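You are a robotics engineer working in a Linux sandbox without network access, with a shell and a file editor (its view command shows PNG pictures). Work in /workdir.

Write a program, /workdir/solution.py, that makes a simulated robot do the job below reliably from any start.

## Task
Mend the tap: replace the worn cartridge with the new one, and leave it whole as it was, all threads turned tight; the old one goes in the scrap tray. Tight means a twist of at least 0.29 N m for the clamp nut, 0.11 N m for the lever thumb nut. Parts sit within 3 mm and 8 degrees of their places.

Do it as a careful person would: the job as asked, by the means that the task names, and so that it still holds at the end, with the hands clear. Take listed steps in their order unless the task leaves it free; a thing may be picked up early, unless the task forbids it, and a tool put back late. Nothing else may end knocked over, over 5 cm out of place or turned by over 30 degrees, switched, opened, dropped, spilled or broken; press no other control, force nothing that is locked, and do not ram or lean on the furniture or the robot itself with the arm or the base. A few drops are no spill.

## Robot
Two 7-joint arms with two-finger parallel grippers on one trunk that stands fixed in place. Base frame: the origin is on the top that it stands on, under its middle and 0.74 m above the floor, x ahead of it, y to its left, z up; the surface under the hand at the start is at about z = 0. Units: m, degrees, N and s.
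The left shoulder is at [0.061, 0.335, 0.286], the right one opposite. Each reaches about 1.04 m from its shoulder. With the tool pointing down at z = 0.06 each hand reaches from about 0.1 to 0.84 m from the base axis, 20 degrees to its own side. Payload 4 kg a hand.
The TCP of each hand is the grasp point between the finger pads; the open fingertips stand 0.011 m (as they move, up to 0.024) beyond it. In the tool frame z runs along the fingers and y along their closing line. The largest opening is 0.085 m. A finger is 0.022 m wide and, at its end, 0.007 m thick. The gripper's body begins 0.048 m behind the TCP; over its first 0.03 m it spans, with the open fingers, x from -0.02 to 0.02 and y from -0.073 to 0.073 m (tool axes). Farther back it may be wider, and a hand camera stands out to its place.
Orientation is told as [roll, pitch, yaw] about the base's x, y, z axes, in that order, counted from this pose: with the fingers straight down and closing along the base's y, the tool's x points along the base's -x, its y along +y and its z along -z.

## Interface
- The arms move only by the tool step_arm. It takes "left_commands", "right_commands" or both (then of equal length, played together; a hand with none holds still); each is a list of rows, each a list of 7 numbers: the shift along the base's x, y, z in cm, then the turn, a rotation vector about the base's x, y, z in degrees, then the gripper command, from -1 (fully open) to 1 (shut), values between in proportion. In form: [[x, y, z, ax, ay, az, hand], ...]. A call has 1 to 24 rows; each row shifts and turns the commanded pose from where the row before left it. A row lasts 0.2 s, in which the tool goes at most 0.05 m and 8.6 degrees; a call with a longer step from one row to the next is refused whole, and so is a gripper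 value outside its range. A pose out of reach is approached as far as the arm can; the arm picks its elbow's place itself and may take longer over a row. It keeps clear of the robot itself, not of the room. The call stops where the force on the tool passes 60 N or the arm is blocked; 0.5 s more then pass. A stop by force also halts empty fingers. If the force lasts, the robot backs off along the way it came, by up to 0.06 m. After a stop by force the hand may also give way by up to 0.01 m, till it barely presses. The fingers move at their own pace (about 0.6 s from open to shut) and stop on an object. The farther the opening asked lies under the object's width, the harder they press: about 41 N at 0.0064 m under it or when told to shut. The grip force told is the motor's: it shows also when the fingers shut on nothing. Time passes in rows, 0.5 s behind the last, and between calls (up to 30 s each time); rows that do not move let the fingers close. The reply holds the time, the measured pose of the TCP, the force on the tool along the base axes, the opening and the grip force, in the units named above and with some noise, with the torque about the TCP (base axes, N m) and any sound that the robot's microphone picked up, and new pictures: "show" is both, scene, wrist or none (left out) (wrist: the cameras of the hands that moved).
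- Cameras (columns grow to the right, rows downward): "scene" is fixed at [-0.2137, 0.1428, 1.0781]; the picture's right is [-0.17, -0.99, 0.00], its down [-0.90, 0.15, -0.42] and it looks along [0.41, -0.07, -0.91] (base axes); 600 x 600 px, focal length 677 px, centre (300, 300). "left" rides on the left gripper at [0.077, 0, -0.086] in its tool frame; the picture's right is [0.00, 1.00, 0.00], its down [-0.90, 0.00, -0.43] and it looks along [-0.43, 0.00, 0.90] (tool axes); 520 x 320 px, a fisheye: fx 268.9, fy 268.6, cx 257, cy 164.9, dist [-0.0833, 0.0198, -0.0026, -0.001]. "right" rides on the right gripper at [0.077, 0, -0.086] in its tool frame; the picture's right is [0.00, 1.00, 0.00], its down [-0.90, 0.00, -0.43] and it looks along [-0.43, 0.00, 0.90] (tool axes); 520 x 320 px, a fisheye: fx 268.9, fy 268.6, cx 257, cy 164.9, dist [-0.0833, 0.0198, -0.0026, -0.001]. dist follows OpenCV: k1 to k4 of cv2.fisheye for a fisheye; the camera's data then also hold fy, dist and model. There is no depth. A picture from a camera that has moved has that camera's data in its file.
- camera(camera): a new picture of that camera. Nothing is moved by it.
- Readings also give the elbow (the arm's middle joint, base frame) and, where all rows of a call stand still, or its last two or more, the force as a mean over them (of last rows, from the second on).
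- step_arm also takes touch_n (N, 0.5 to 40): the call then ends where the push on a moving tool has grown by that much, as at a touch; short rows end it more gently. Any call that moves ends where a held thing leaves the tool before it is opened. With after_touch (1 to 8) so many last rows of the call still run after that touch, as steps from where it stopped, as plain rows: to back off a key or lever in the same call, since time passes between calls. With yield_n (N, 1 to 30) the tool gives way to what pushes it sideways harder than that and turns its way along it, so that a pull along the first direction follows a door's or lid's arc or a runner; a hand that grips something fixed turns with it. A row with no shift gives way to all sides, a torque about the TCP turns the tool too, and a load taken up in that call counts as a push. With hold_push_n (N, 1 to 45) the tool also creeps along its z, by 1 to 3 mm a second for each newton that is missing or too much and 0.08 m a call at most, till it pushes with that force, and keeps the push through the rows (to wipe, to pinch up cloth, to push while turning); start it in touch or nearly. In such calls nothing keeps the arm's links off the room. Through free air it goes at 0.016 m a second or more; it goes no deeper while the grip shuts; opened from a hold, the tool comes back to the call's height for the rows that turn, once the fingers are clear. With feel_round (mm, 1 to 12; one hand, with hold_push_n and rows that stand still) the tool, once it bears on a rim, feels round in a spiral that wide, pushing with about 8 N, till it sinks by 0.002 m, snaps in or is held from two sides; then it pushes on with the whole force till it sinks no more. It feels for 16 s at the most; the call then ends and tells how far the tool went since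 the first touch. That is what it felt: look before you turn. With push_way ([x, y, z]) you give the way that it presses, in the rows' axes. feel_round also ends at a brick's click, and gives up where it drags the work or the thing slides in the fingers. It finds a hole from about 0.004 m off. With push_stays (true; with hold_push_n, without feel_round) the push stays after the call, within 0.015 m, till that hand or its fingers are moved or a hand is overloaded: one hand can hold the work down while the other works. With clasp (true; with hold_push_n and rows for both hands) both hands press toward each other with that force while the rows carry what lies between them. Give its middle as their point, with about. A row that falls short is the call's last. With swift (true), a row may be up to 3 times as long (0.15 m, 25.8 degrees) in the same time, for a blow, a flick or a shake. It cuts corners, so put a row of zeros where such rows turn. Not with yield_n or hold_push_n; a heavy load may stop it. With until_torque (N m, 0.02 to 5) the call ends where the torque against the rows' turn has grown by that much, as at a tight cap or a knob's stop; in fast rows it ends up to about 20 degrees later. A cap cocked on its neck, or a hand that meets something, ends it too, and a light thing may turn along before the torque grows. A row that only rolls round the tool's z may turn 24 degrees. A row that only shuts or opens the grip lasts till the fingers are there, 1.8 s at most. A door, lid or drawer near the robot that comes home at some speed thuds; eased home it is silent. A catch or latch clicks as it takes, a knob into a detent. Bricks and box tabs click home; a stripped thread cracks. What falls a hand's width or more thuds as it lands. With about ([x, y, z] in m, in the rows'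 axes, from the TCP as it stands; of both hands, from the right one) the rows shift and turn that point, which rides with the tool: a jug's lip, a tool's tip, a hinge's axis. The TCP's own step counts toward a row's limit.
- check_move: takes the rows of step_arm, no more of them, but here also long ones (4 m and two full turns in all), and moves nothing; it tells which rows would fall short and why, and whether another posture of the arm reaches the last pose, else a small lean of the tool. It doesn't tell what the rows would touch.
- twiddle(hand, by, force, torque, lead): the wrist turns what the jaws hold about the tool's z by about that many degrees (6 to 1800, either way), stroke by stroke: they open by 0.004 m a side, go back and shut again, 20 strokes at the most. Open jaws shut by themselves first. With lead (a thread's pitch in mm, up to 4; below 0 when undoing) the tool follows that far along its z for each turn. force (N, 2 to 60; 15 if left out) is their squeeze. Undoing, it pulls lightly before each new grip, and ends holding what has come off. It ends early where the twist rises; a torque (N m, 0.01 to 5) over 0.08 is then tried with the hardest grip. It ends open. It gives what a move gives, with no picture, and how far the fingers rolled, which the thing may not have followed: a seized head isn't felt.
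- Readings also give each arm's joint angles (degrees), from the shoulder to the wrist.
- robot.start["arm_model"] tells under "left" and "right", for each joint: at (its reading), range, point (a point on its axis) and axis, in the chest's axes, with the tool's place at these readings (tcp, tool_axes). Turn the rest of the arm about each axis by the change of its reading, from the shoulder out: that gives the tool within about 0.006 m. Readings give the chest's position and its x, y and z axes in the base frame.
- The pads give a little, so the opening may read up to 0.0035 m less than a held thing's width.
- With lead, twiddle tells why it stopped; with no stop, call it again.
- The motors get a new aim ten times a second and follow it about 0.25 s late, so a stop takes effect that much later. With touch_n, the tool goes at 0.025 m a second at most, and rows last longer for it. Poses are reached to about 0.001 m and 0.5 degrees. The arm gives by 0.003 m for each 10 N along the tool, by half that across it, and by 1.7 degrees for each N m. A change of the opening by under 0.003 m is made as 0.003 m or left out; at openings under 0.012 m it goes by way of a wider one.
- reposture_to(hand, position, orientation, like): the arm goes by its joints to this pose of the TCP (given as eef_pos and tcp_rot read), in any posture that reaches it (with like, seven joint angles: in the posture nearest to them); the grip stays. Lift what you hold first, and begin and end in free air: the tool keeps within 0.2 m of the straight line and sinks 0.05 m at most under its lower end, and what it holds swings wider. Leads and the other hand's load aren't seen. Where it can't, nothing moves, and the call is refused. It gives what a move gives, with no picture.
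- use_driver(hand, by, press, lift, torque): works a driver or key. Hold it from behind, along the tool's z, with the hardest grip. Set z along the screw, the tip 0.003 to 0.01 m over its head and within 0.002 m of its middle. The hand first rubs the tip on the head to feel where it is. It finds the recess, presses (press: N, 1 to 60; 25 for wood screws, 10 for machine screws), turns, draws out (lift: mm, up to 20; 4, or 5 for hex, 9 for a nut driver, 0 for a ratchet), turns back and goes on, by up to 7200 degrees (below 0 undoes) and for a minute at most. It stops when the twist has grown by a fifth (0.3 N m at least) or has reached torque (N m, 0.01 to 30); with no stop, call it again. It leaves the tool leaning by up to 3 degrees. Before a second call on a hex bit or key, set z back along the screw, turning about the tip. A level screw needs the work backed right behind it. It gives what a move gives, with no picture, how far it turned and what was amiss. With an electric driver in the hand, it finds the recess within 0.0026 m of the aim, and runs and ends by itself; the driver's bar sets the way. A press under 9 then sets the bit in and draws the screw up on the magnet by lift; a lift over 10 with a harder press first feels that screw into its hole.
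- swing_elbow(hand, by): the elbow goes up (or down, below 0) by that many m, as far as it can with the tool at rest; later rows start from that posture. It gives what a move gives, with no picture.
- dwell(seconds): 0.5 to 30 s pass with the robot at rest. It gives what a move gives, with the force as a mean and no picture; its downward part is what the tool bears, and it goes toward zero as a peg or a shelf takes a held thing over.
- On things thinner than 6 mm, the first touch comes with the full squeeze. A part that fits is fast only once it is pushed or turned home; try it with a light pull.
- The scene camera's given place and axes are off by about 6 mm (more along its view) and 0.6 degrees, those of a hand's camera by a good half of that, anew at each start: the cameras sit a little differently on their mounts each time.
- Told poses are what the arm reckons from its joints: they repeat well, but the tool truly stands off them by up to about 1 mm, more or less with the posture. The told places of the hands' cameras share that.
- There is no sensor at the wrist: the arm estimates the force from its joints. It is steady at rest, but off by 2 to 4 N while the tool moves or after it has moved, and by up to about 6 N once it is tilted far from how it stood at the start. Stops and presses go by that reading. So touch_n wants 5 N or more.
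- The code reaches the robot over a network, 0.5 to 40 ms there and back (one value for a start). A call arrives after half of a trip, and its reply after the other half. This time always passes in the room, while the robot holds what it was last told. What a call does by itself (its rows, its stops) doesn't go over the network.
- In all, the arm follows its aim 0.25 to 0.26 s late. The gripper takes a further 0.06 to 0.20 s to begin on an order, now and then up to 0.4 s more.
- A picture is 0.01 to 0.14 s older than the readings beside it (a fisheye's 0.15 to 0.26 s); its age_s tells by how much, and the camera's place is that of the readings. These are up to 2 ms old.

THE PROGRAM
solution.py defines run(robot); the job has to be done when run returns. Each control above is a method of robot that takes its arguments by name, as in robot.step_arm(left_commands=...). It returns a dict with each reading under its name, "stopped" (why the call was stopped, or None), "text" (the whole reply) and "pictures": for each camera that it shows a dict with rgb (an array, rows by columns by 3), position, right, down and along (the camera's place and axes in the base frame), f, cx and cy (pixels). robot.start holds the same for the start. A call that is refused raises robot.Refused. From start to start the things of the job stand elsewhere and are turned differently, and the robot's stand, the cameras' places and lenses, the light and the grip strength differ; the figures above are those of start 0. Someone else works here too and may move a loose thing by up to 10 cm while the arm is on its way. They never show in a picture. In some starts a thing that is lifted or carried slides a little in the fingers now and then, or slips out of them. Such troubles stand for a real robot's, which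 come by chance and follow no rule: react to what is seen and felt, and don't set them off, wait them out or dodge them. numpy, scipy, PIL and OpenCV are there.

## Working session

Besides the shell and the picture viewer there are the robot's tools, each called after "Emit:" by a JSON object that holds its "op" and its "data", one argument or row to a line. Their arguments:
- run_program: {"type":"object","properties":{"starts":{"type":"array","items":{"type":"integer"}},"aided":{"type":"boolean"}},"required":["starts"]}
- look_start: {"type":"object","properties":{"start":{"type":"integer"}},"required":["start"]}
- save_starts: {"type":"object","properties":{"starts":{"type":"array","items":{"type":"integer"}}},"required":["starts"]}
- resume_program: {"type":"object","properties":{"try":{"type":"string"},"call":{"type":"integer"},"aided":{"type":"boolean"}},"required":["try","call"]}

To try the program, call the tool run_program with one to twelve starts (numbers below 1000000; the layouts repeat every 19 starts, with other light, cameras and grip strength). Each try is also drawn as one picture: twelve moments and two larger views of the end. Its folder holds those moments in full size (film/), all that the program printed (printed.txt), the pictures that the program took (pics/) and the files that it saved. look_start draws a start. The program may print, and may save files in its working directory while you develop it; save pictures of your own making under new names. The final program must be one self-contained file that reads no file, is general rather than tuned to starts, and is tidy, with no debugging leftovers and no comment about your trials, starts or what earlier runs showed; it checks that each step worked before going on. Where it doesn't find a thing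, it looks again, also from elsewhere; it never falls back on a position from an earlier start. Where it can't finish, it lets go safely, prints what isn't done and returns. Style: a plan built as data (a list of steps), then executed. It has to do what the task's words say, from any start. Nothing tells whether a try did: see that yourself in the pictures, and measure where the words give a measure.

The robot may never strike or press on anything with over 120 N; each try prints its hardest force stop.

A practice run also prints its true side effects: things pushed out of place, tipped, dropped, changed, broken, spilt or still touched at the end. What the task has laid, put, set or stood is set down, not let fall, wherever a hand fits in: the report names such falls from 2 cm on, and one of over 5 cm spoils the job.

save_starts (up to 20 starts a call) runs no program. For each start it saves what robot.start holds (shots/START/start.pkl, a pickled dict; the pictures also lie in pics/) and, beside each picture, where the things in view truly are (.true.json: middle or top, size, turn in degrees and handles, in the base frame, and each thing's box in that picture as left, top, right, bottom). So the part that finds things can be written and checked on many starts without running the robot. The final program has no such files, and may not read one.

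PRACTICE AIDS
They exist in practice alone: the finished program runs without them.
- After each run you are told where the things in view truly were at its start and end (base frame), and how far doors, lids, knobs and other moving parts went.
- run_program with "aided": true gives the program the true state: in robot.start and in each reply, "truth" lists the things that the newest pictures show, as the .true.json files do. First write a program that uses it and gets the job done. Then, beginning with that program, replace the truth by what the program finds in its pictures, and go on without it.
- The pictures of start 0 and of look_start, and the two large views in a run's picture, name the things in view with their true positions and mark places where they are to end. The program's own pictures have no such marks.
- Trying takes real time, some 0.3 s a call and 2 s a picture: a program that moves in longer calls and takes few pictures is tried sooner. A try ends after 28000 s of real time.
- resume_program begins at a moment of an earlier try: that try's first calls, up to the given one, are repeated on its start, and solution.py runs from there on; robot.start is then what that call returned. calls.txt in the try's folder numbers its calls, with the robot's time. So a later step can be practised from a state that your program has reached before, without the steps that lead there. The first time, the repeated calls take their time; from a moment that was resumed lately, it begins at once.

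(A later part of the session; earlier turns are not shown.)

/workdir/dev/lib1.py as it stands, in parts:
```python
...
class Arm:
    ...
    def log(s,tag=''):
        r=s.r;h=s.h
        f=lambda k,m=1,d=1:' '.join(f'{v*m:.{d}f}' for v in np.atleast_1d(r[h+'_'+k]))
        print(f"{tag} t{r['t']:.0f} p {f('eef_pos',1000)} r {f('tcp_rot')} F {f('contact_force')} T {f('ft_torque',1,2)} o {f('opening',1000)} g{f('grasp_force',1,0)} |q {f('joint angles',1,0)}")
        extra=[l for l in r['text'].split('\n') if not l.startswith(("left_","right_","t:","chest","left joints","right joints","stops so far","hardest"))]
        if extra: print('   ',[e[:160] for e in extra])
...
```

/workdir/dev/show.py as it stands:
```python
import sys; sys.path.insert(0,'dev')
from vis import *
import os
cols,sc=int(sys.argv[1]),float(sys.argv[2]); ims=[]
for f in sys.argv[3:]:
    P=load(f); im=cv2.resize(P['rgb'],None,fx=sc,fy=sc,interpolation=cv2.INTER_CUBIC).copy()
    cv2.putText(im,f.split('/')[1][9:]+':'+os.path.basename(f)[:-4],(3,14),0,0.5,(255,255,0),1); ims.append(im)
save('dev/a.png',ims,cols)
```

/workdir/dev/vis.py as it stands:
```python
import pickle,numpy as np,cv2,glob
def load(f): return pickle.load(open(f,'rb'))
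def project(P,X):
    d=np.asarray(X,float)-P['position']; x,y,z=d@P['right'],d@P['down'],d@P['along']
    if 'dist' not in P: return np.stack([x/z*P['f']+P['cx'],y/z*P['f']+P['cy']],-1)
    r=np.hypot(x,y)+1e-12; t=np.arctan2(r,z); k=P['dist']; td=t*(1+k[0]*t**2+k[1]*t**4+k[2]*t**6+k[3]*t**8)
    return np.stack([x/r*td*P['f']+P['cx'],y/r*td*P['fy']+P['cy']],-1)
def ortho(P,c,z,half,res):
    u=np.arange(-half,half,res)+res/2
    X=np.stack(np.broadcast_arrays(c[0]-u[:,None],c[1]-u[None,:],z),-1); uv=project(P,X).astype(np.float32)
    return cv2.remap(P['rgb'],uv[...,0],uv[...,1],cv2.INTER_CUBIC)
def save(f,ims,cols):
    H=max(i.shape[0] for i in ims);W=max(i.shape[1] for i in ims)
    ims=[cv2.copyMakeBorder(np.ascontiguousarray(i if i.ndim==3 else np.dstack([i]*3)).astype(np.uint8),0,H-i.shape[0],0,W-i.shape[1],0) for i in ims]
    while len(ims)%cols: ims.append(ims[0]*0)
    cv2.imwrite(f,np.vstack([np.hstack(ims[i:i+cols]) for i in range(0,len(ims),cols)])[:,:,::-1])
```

View /workdir/dev/b.png

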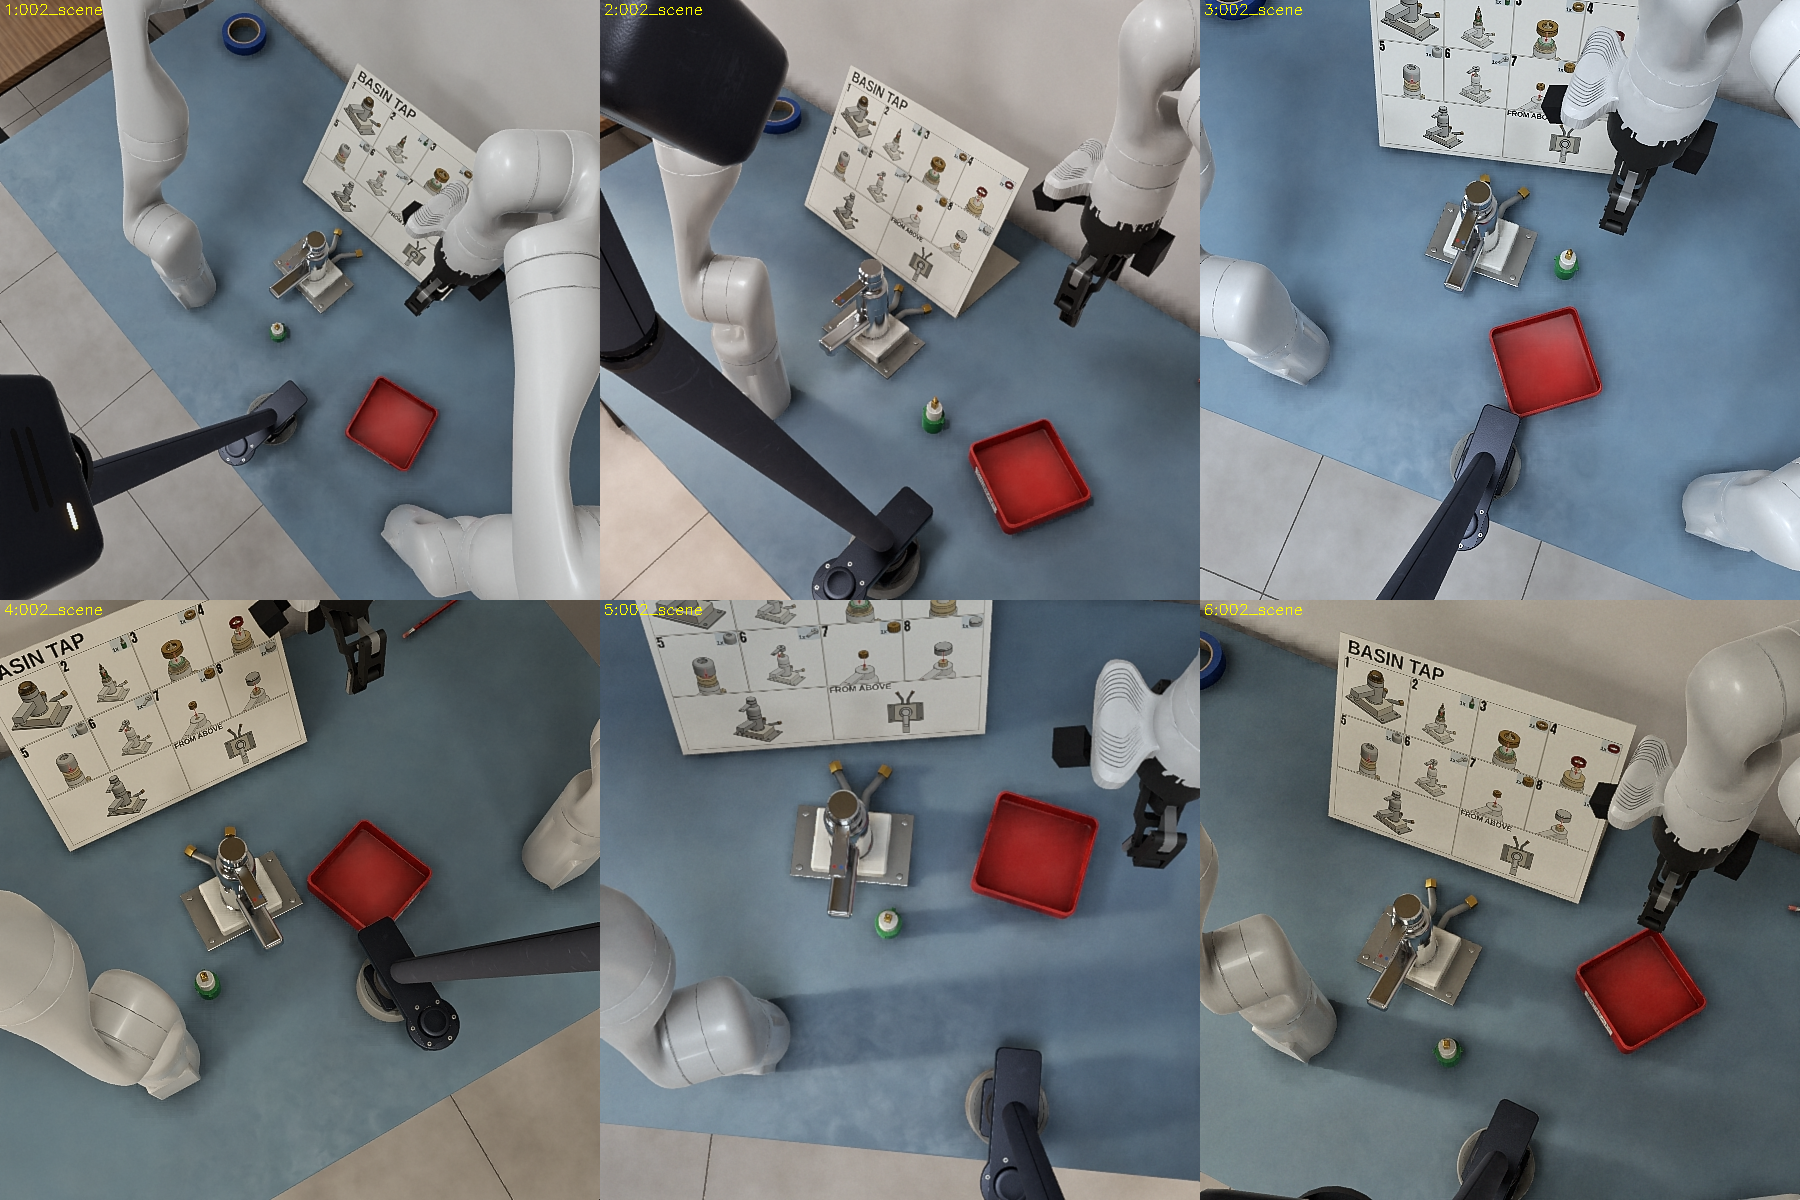

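View /workdir/dev/a.png

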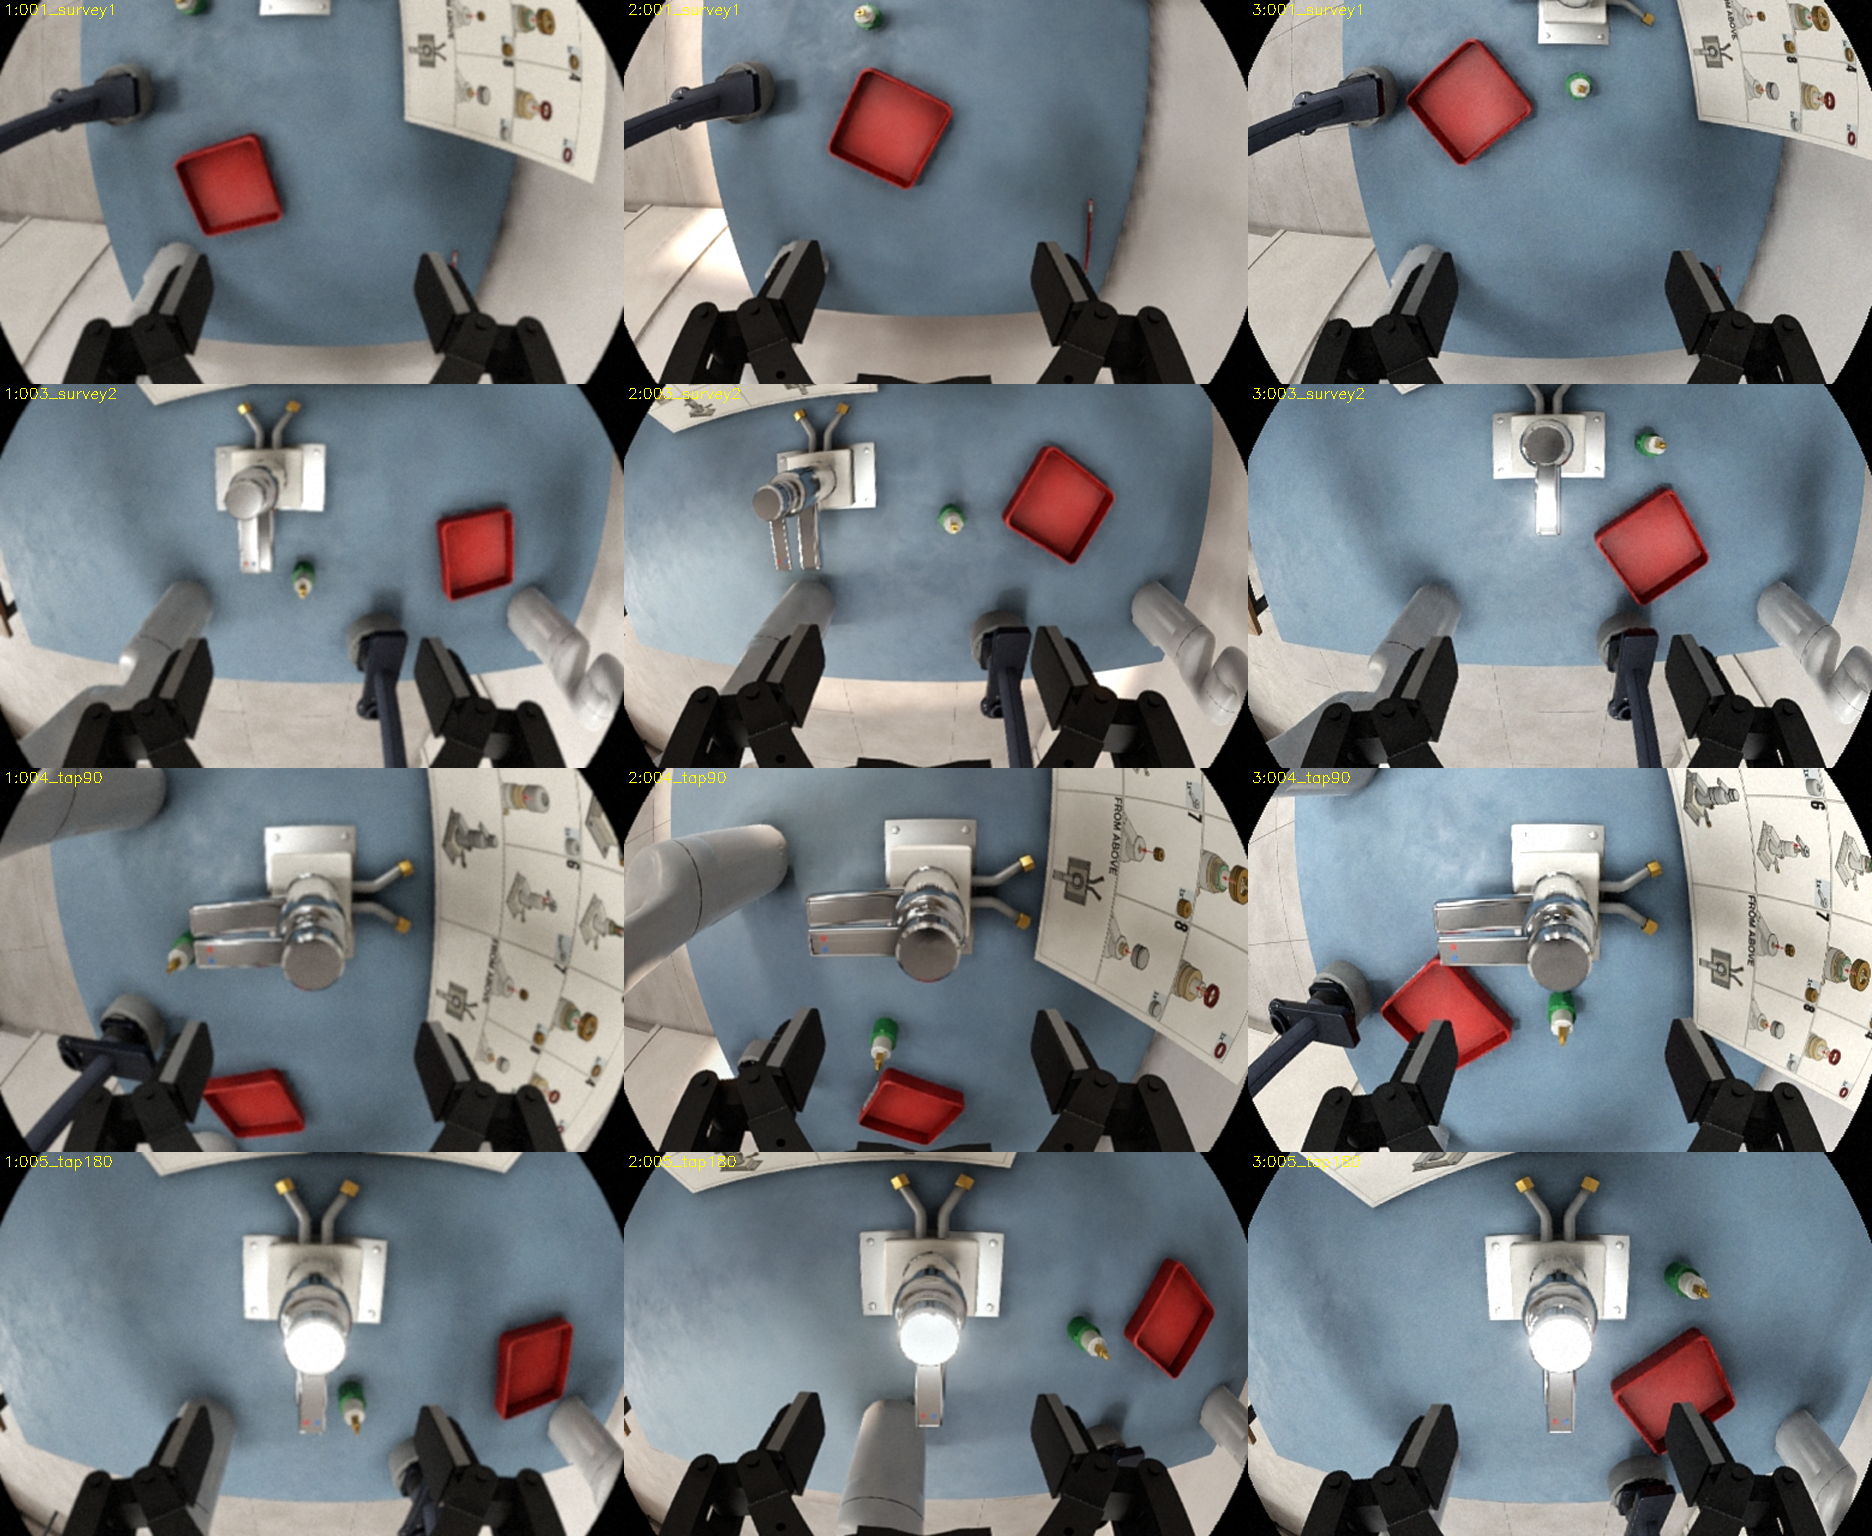

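```bash
cd /workdir; f=""; for n in new clamp ring dome lever thumb cap; do for s in 1 3; do f="$f $(ls runs/025_start$s/*_pick_$n.pkl | tail -1) $(ls runs/025_start$s/*_near_$n.pkl | tail -1)"; done; done; python dev/show.py 4 0.9 $f; sed -n 150,520p runs/025_start1/log.txt | grep -n -A60 "fit new" | cut -c1-250 | head -90
```

```text
68:## fit new
69-  YAW -128.217845 0.04122882864999064
70-over t290 p 124.5 126.9 278.6 r 0.1 -0.6 -128.2 F -1.4 1.0 1.1 T -0.02 o 44.4 g0 |q 48 33 -56 82 27 80 -54 e 0.21 -0.17 0.64 
71-go t292 p 125.1 125.6 135.8 r -0.2 -0.3 -128.1 F -1.1 0.7 1.0 T -0.01 o 44.4 g0 |q 50 42 -51 97 37 59 -62 e 0.24 -0.12 0.60 
72-go t293 p 126.4 127.8 90.5 r -0.1 0.0 -128.1 F -0.5 0.8 1.0 T 0.08 o 44.4 g0 |q 53 46 -47 100 40 53 -65 e 0.24 -0.10 0.58 
73-go t295 p 126.2 127.9 66.3 r -0.2 0.1 -128.0 F -1.4 1.0 1.7 T 0.12 o 44.4 g0 |q 54 47 -45 101 42 50 -66 e 0.25 -0.09 0.57 
74-grip t296 p 126.9 127.4 66.4 r -0.2 0.1 -128.0 F -1.6 1.3 2.2 T 0.03 o 24.0 g48 |q 54 47 -45 101 42 50 -66 e 0.25 -0.09 0.57 
75-  INHAND new gripped [-0.9 -0.4 22.4] yaw -40 tilt 0 open 0.024
76-up t299 p 126.8 127.2 270.4 r -0.1 0.0 -128.1 F -1.7 1.0 0.3 T 0.06 o 24.0 g48 |q 48 33 -57 84 28 78 -54 e 0.22 -0.17 0.64 
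77-  INHAND new picked [-0.7 -0.5 22.4] yaw -40 tilt 0 open 0.024
78-carry t303 p 276.4 181.4 271.5 r 0.2 0.1 129.9 F -1.5 0.9 0.8 T 0.05 o 24.0 g48 |q 53 39 -28 62 17 83 -128 e 0.22 -0.12 0.62 
79-  INHAND new brought [-2.2 -0.  22.5] yaw -40 tilt 0 open 0.024
80-go t304 p 276.6 177.8 201.6 r -0.3 0.0 129.9 F 0.2 1.1 0.6 T 0.08 o 24.0 g48 |q 53 40 -27 72 18 71 -130 e 0.23 -0.12 0.61 
81-insert t306 p 276.4 177.9 173.8 r -0.2 0.1 129.9 F -0.5 1.4 -0.3 T 0.00 o 24.0 g48 |q 52 42 -27 74 20 68 -131 e 0.24 -0.11 0.60 
82-insert t308 p 276.1 177.9 161.2 r -0.2 0.1 129.9 F -0.1 0.8 0.9 T 0.03 o 24.0 g48 |q 53 43 -27 76 20 66 -131 e 0.24 -0.11 0.60 ["stopped in row 8 (right hand): the force on the tool changed by as much as was asked; the commanded pose now lies on t
83-grip t309 p 276.1 177.9 161.2 r -0.2 0.1 129.9 F -0.2 0.8 0.6 T 0.02 o 39.6 g0 |q 53 43 -27 76 20 66 -131 e 0.24 -0.11 0.60 
84-go t310 p 276.9 178.4 190.2 r 0.0 0.1 129.9 F 0.3 1.7 2.4 T 0.09 o 39.6 g0 |q 53 41 -27 73 19 70 -130 e 0.23 -0.11 0.60 
85-  FITTED {'name': 'new cartridge', 'centre': [0.275, 0.18, 0.139], 'size': [0.042, 0.035, 0.088], 'yaw': 90.0, 'tilt': 0, 'foot_top_z': [0.095, 0.184]}
86-go t312 p 276.4 177.6 280.7 r -0.1 0.0 130.0 F 0.6 0.8 0.6 T -0.06 o 39.6 g0 |q 54 37 -27 62 16 84 -128 e 0.21 -0.13 0.62 
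87-## fit clamp
88-over t316 p 490.6 -158.5 280.1 r 0.0 -0.2 -90.1 F -0.8 0.3 -0.4 T 0.06 o 70.4 g0 |q -15 37 -66 82 34 83 39 e 0.30 -0.40 0.62 
89-go t318 p 490.2 -159.2 85.2 r 0.1 -0.1 -90.1 F -1.3 1.0 0.4 T 0.10 o 70.4 g0 |q -11 50 -55 100 48 58 27 e 0.37 -0.40 0.56 
90-go t319 p 490.9 -156.9 37.9 r 0.0 -0.2 -90.1 F -0.9 -0.3 1.2 T -0.04 o 70.4 g0 |q -9 55 -52 101 54 53 23 e 0.40 -0.39 0.53 
91-go t321 p 491.5 -157.8 23.3 r 0.0 -0.2 -90.1 F -1.4 -1.3 1.9 T 0.09 o 70.4 g0 |q -8 56 -50 101 55 51 22 e 0.40 -0.39 0.53 
92-grip t322 p 491.5 -158.0 24.1 r 0.1 -0.2 -90.1 F -1.4 -1.2 2.5 T 0.06 o 49.6 g48 |q -8 56 -50 101 55 51 22 e 0.40 -0.39 0.53 
93-  INHAND clamp gripped [ 0.1  0.5 16.1] yaw 44 tilt 0 open 0.0496
94-up t325 p 491.6 -157.1 228.2 r 0.0 -0.2 -90.1 F 0.3 1.7 0.2 T 0.06 o 49.6 g48 |q -15 40 -65 88 37 76 36 e 0.32 -0.41 0.61 
95-  INHAND clamp picked [ 0.2  0.4 16.2] yaw 44 tilt 0 open 0.0496
96-carry t328 p 276.5 180.0 229.4 r 0.1 -0.2 -90.1 F -0.9 -0.2 1.5 T 0.04 o 49.6 g48 |q 42 47 -55 68 37 83 -2 e 0.29 -0.13 0.58 
97-  INHAND clamp brought [ 0.1 -0.5 15.4] yaw 44 tilt 0 open 0.0496
98-go t330 p 274.4 180.2 210.7 r -0.3 0.1 -90.1 F -0.4 1.4 1.1 T 0.04 o 49.6 g48 |q 41 48 -56 70 38 80 -3 e 0.30 -0.13 0.57 
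99-insert t333 p 274.6 180.7 158.9 r -0.3 0.1 -90.1 F -1.0 -0.7 1.9 T 0.10 o 49.6 g47 |q 41 51 -53 75 40 73 -5 e 0.31 -0.12 0.55 
100-insert t335 p 275.5 179.9 147.5 r -0.1 0.0 -90.2 F -0.6 0.2 3.8 T 0.10 o 49.6 g48 |q 42 52 -53 76 41 72 -6 e 0.31 -0.12 0.55 ["stopped in row 8 (right hand): the force on the tool changed by as much as was asked; the commanded pose now lies on th
101-start t337 p 275.7 179.4 147.0 r 0.0 0.2 179.7 F 2.3 -2.0 3.8 T 0.06 o 49.6 g48 |q 51 45 -31 76 24 65 -84 e 0.25 -0.11 0.59 
102-grip t338 p 275.6 179.5 147.0 r 0.0 0.2 179.5 F 0.2 1.2 1.7 T -0.02 o 62.8 g0 |q 51 45 -31 76 24 65 -84 e 0.25 -0.11 0.59 
103-back t340 p 274.3 180.3 146.2 r -0.1 0.1 -74.8 F -1.7 0.9 1.3 T 0.07 o 62.8 g0 |q 38 58 -66 76 52 78 3 e 0.34 -0.12 0.52 
104-go t341 p 275.3 179.6 147.0 r -0.1 0.0 -74.9 F -1.5 0.9 1.1 T 0.08 o 62.8 g0 |q 38 58 -66 76 52 78 3 e 0.34 -0.12 0.52 
105-grip t343 p 275.4 179.7 147.1 r -0.1 0.0 -75.0 F -1.6 0.8 1.2 T 0.11 o 49.2 g48 |q 38 58 -66 76 52 78 3 e 0.34 -0.12 0.52 
106-turn t346 p 275.3 178.8 146.0 r -0.1 -0.2 94.7 F -2.5 -5.6 3.6 T 0.11 o 49.2 g47 |q 88 45 40 79 -30 67 -130 e 0.08 -0.03 0.58 
107-grip t347 p 275.3 178.8 146.1 r -0.1 -0.3 94.6 F -0.5 0.1 1.6 T 0.05 o 62.4 g0 |q 88 45 40 79 -30 67 -131 e 0.08 -0.03 0.58 
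108-back t350 p 275.5 180.4 145.4 r 0.2 0.0 -75.0 F -0.3 -0.4 1.7 T -0.05 o 62.4 g0 |q 39 55 -60 76 48 75 5 e 0.33 -0.12 0.53 
109-go t351 p 274.8 179.4 146.6 r 0.2 0.0 -75.1 F -0.6 0.0 1.4 T 0.08 o 62.4 g0 |q 39 55 -60 76 48 75 5 e 0.33 -0.12 0.53 
110-grip t353 p 275.4 179.4 146.5 r 0.0 -0.1 -75.2 F -0.2 0.1 1.5 T 0.08 o 49.6 g47 |q 39 55 -60 76 47 76 5 e 0.33 -0.12 0.53 
111-turn t356 p 275.2 178.9 145.6 r -0.1 -0.2 94.6 F 1.4 -1.5 3.4 T 0.02 o 49.6 g48 |q 91 46 46 79 -34 69 -127 e 0.06 -0.02 0.57 
112-grip t357 p 274.3 179.5 144.7 r -0.1 -0.2 94.6 F -0.3 1.6 1.1 T 0.05 o 62.4 g0 |q 91 47 46 79 -34 68 -128 e 0.06 -0.02 0.57 
113-back t360 p 275.8 179.9 145.6 r -0.1 0.1 -75.1 F -1.6 0.3 0.7 T 0.06 o 62.4 g0 |q 39 55 -60 76 47 75 6 e 0.33 -0.12 0.53 
114-go t361 p 274.2 179.7 145.4 r -0.1 0.1 -75.2 F -2.0 0.7 0.6 T 0.17 o 62.4 g0 |q 39 55 -60 76 47 75 5 e 0.33 -0.12 0.53 
115-grip t362 p 275.3 180.1 145.5 r 0.0 0.0 -75.4 F 0.8 0.4 2.2 T 0.07 o 48.8 g47 |q 39 55 -60 76 47 75 5 e 0.33 -0.12 0.53 
116-turn t366 p 275.4 178.5 144.6 r -0.3 -0.1 94.9 F 1.9 -1.7 2.4 T -0.05 o 48.8 g47 |q 88 45 38 79 -28 66 -131 e 0.08 -0.03 0.58 
117-grip t367 p 275.4 178.5 144.5 r -0.3 -0.1 94.9 F -0.8 1.0 1.0 T 0.03 o 62.0 g0 |q 88 45 38 79 -28 66 -131 e 0.08 -0.03 0.58 
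118-back t370 p 274.2 179.9 144.1 r 0.2 -0.1 -75.1 F -1.3 0.8 1.4 T -0.03 o 62.0 g0 |q 40 55 -59 76 46 74 6 e 0.33 -0.12 0.53 
119-go t371 p 275.2 179.7 144.3 r -0.4 0.0 -75.2 F -0.9 2.4 0.8 T -0.07 o 62.0 g0 |q 40 55 -59 76 46 75 6 e 0.33 -0.12 0.53 
120-grip t373 p 275.3 179.9 144.3 r -0.2 0.0 -75.1 F -0.6 2.7 1.5 T 0.04 o 49.6 g48 |q 40 55 -59 76 46 74 6 e 0.33 -0.12 0.53 
121-turn t376 p 275.2 178.5 143.5 r -0.4 0.0 94.7 F -1.6 -6.0 4.4 T 0.06 o 49.6 g48 |q 90 46 44 79 -33 68 -128 e 0.06 -0.02 0.57 
122-grip t378 p 275.1 178.6 143.5 r -0.4 0.1 94.4 F -0.9 0.4 2.4 T -0.05 o 62.8 g0 |q 90 46 44 79 -33 68 -129 e 0.07 -0.02 0.57 
123-back t381 p 274.8 180.0 143.6 r 0.0 0.2 -74.6 F -0.1 -0.7 1.0 T 0.09 o 62.8 g0 |q 40 54 -58 76 46 74 6 e 0.33 -0.12 0.53 
124-go t382 p 274.9 179.8 143.1 r -0.1 0.1 -74.9 F -0.1 -0.9 1.2 T 0.09 o 62.8 g0 |q 40 54 -58 76 46 74 6 e 0.33 -0.12 0.54 
125-grip t383 p 275.4 180.2 143.1 r -0.3 -0.1 -74.9 F -0.5 -0.2 1.3 T 0.06 o 48.8 g48 |q 40 55 -58 75 46 74 7 e 0.33 -0.12 0.53 
126-turn t386 p 275.0 178.2 142.2 r -0.4 -0.1 94.2 F -0.7 -2.7 2.7 T 0.15 o 48.8 g48 |q 91 46 45 79 -33 68 -128 e 0.06 -0.02 0.57 
127-grip t388 p 274.9 178.3 142.2 r -0.4 -0.1 94.3 F -0.1 1.7 1.4 T 0.04 o 62.0 g0 |q 91 46 44 79 -33 68 -128 e 0.06 -0.02 0.57 
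128-back t391 p 275.0 180.3 141.9 r 0.0 -0.1 -75.3 F -0.7 0.9 2.4 T 0.06 o 62.0 g0 |q 40 55 -58 76 46 74 6 e 0.33 -0.12 0.53 
```

View /workdir/dev/a.png

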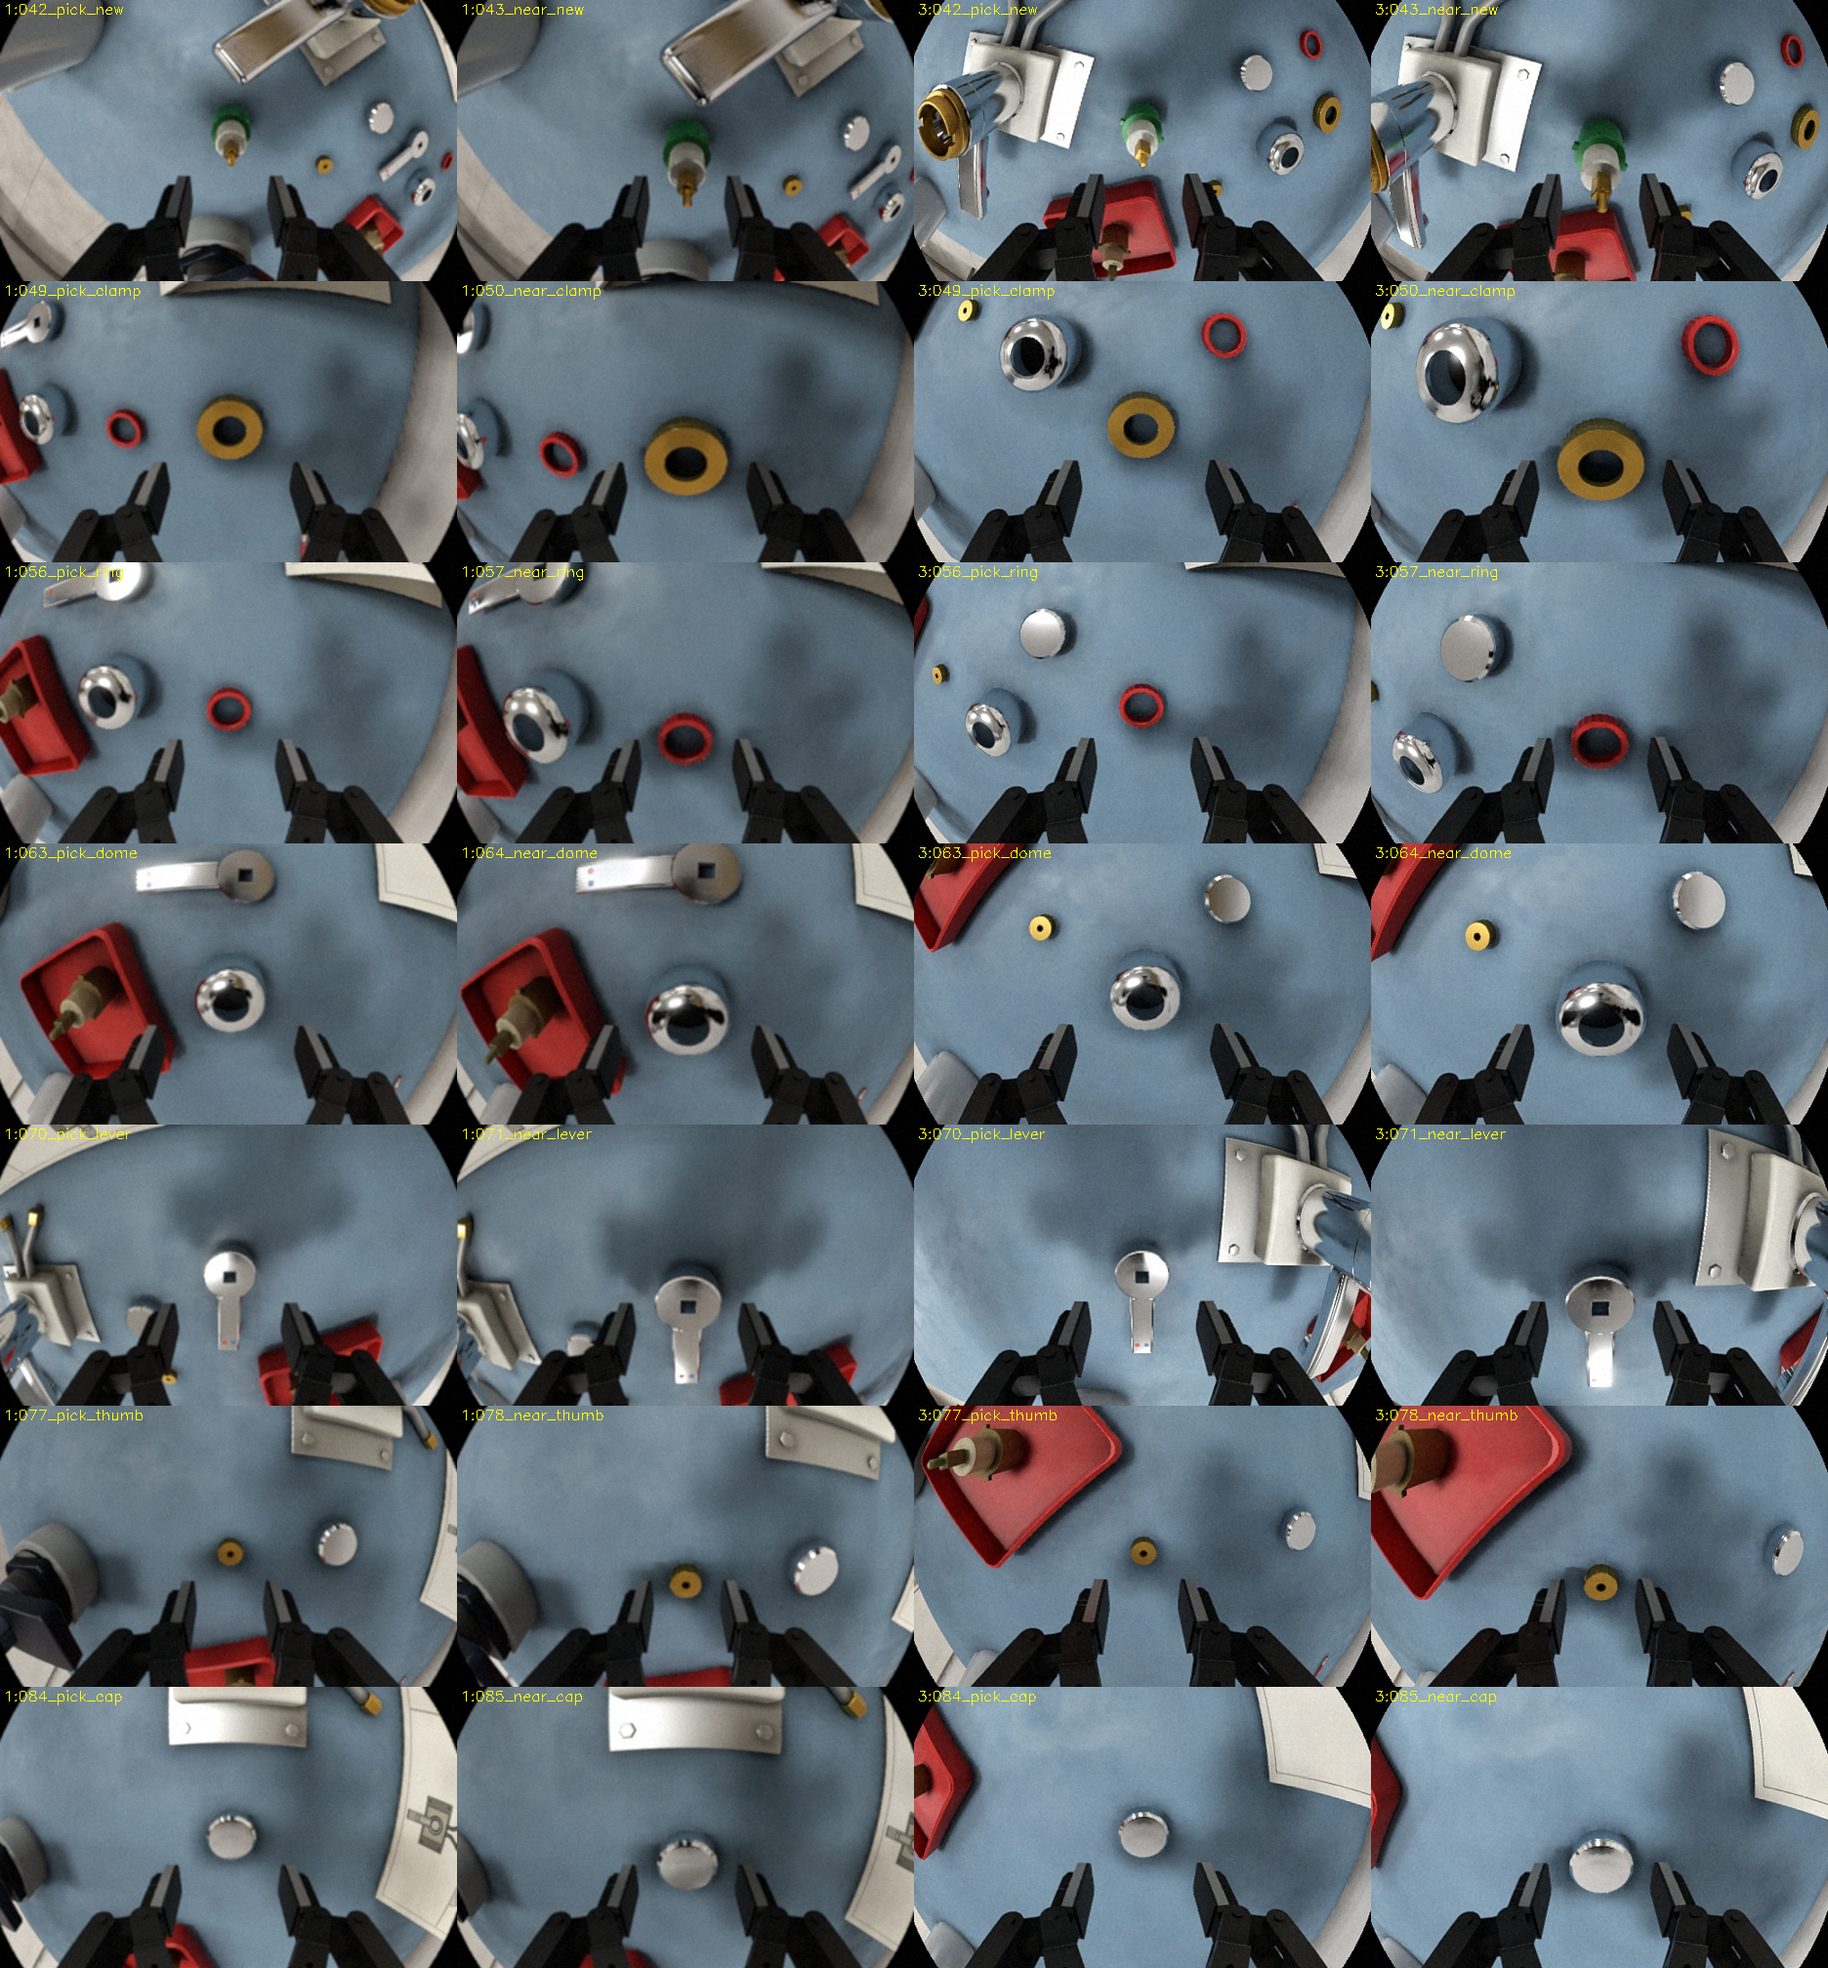

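```bash
cd /workdir; cat > dev/col.py <<'E'
import sys; sys.path.insert(0,'dev')
from vis import *
import os
FULL=dict(cap='lever cap',thumb='lever thumb nut',lever='tap lever',dome='tap dome',ring='heat stop ring',clamp='clamp nut',worn='worn cartridge',new='new cartridge',tray='scrap tray')
def chroma(rgb):
    l=np.log(cv2.GaussianBlur(rgb.astype(np.float32),(0,0),0.7)+10)
    return np.dstack([l[...,0]-l[...,1],l[...,2]-l[...,1],l.mean(2)])
for d in sorted(glob.glob('runs/025_*')):
    out=[]
    for f in sorted(glob.glob(d+'/*.pkl')):
        if 'scene' in f: continue
        P=load(f); c=chroma(P['rgb'])[20:200,60:460].reshape(-1,3); b=c[(c[:,1]-c[:,0]>0.2)&(c[:,1]>0)]
        out.append(np.r_[np.median(b,0),np.std(b,0)])
    out=np.array(out); print(d,np.round(out.mean(0),2),np.round(out.std(0)[:3],3))
E
python dev/col.py
cat > dev/col2.py <<'E'
import sys; sys.path.insert(0,'dev')
from vis import *
def chroma(rgb):
    l=np.log(cv2.GaussianBlur(rgb.astype(np.float32),(0,0),0.7)+10)
    return np.dstack([l[...,0]-l[...,1],l[...,2]-l[...,1],l.mean(2)])
ims=[]
for f in sys.argv[1:]:
    P=load(f); C=chroma(P['rgb']); c=C[20:200,60:460].reshape(-1,3); t=np.median(c[(c[:,1]-c[:,0]>0.2)&(c[:,1]>0)],0)
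    a=1-(C[...,:2]@t[:2])/(t[:2]@t[:2])
    ims+=[P['rgb'],np.clip(a*200+28,0,255)]
save('dev/a.png',ims,4)
E
python dev/col2.py runs/025_start{1,2,4,5,6,8}/*near_{cap,dome}.pkl
```

```text
runs/025_start1 [-0.15  0.09  4.82  0.02  0.01  0.23] [0.005 0.003 0.088]
runs/025_start11 [-0.13  0.09  4.55  0.01  0.01  0.21] [0.002 0.002 0.125]
runs/025_start12 [-0.17  0.14  4.59  0.02  0.02  0.24] [0.013 0.006 0.128]
runs/025_start13 [-0.16  0.06  4.24  0.01  0.02  0.25] [0.004 0.004 0.204]
runs/025_start14 [nan nan nan nan nan nan] [nan nan nan]
runs/025_start2 [-0.14  0.09  4.67  0.02  0.01  0.24] [0.005 0.004 0.094]
runs/025_start3 [-0.17  0.11  4.94  0.02  0.02  0.27] [0.009 0.005 0.11 ]
runs/025_start4 [-0.18  0.07  4.56  0.02  0.01  0.24] [0.005 0.004 0.112]
runs/025_start5 [-0.14  0.12  4.69  0.02  0.02  0.24] [0.006 0.004 0.107]
runs/025_start6 [-0.14  0.08  4.44  0.01  0.01  0.21] [0.003 0.004 0.111]
runs/025_start7 [-0.17  0.1   4.73  0.02  0.01  0.25] [0.005 0.004 0.101]
runs/025_start8 [-0.16  0.06  4.43  0.01  0.01  0.22] [0.004 0.005 0.113]
numpy/_core/fromnumeric.py:3860: RuntimeWarning: Mean of empty slice.
  return _methods._mean(a, axis=axis, dtype=dtype,
numpy/_core/_methods.py:136: RuntimeWarning: invalid value encountered in divide
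  ret = um.true_divide(
numpy/_core/_methods.py:222: RuntimeWarning: Degrees of freedom <= 0 for slice
  ret = _var(a, axis=axis, dtype=dtype, out=out, ddof=ddof,
numpy/_core/_methods.py:180: RuntimeWarning: invalid value encountered in divide
  arrmean = um.true_divide(arrmean, div, out=arrmean,
numpy/_core/_methods.py:211: RuntimeWarning: invalid value encountered in divide
  ret = um.true_divide(
```

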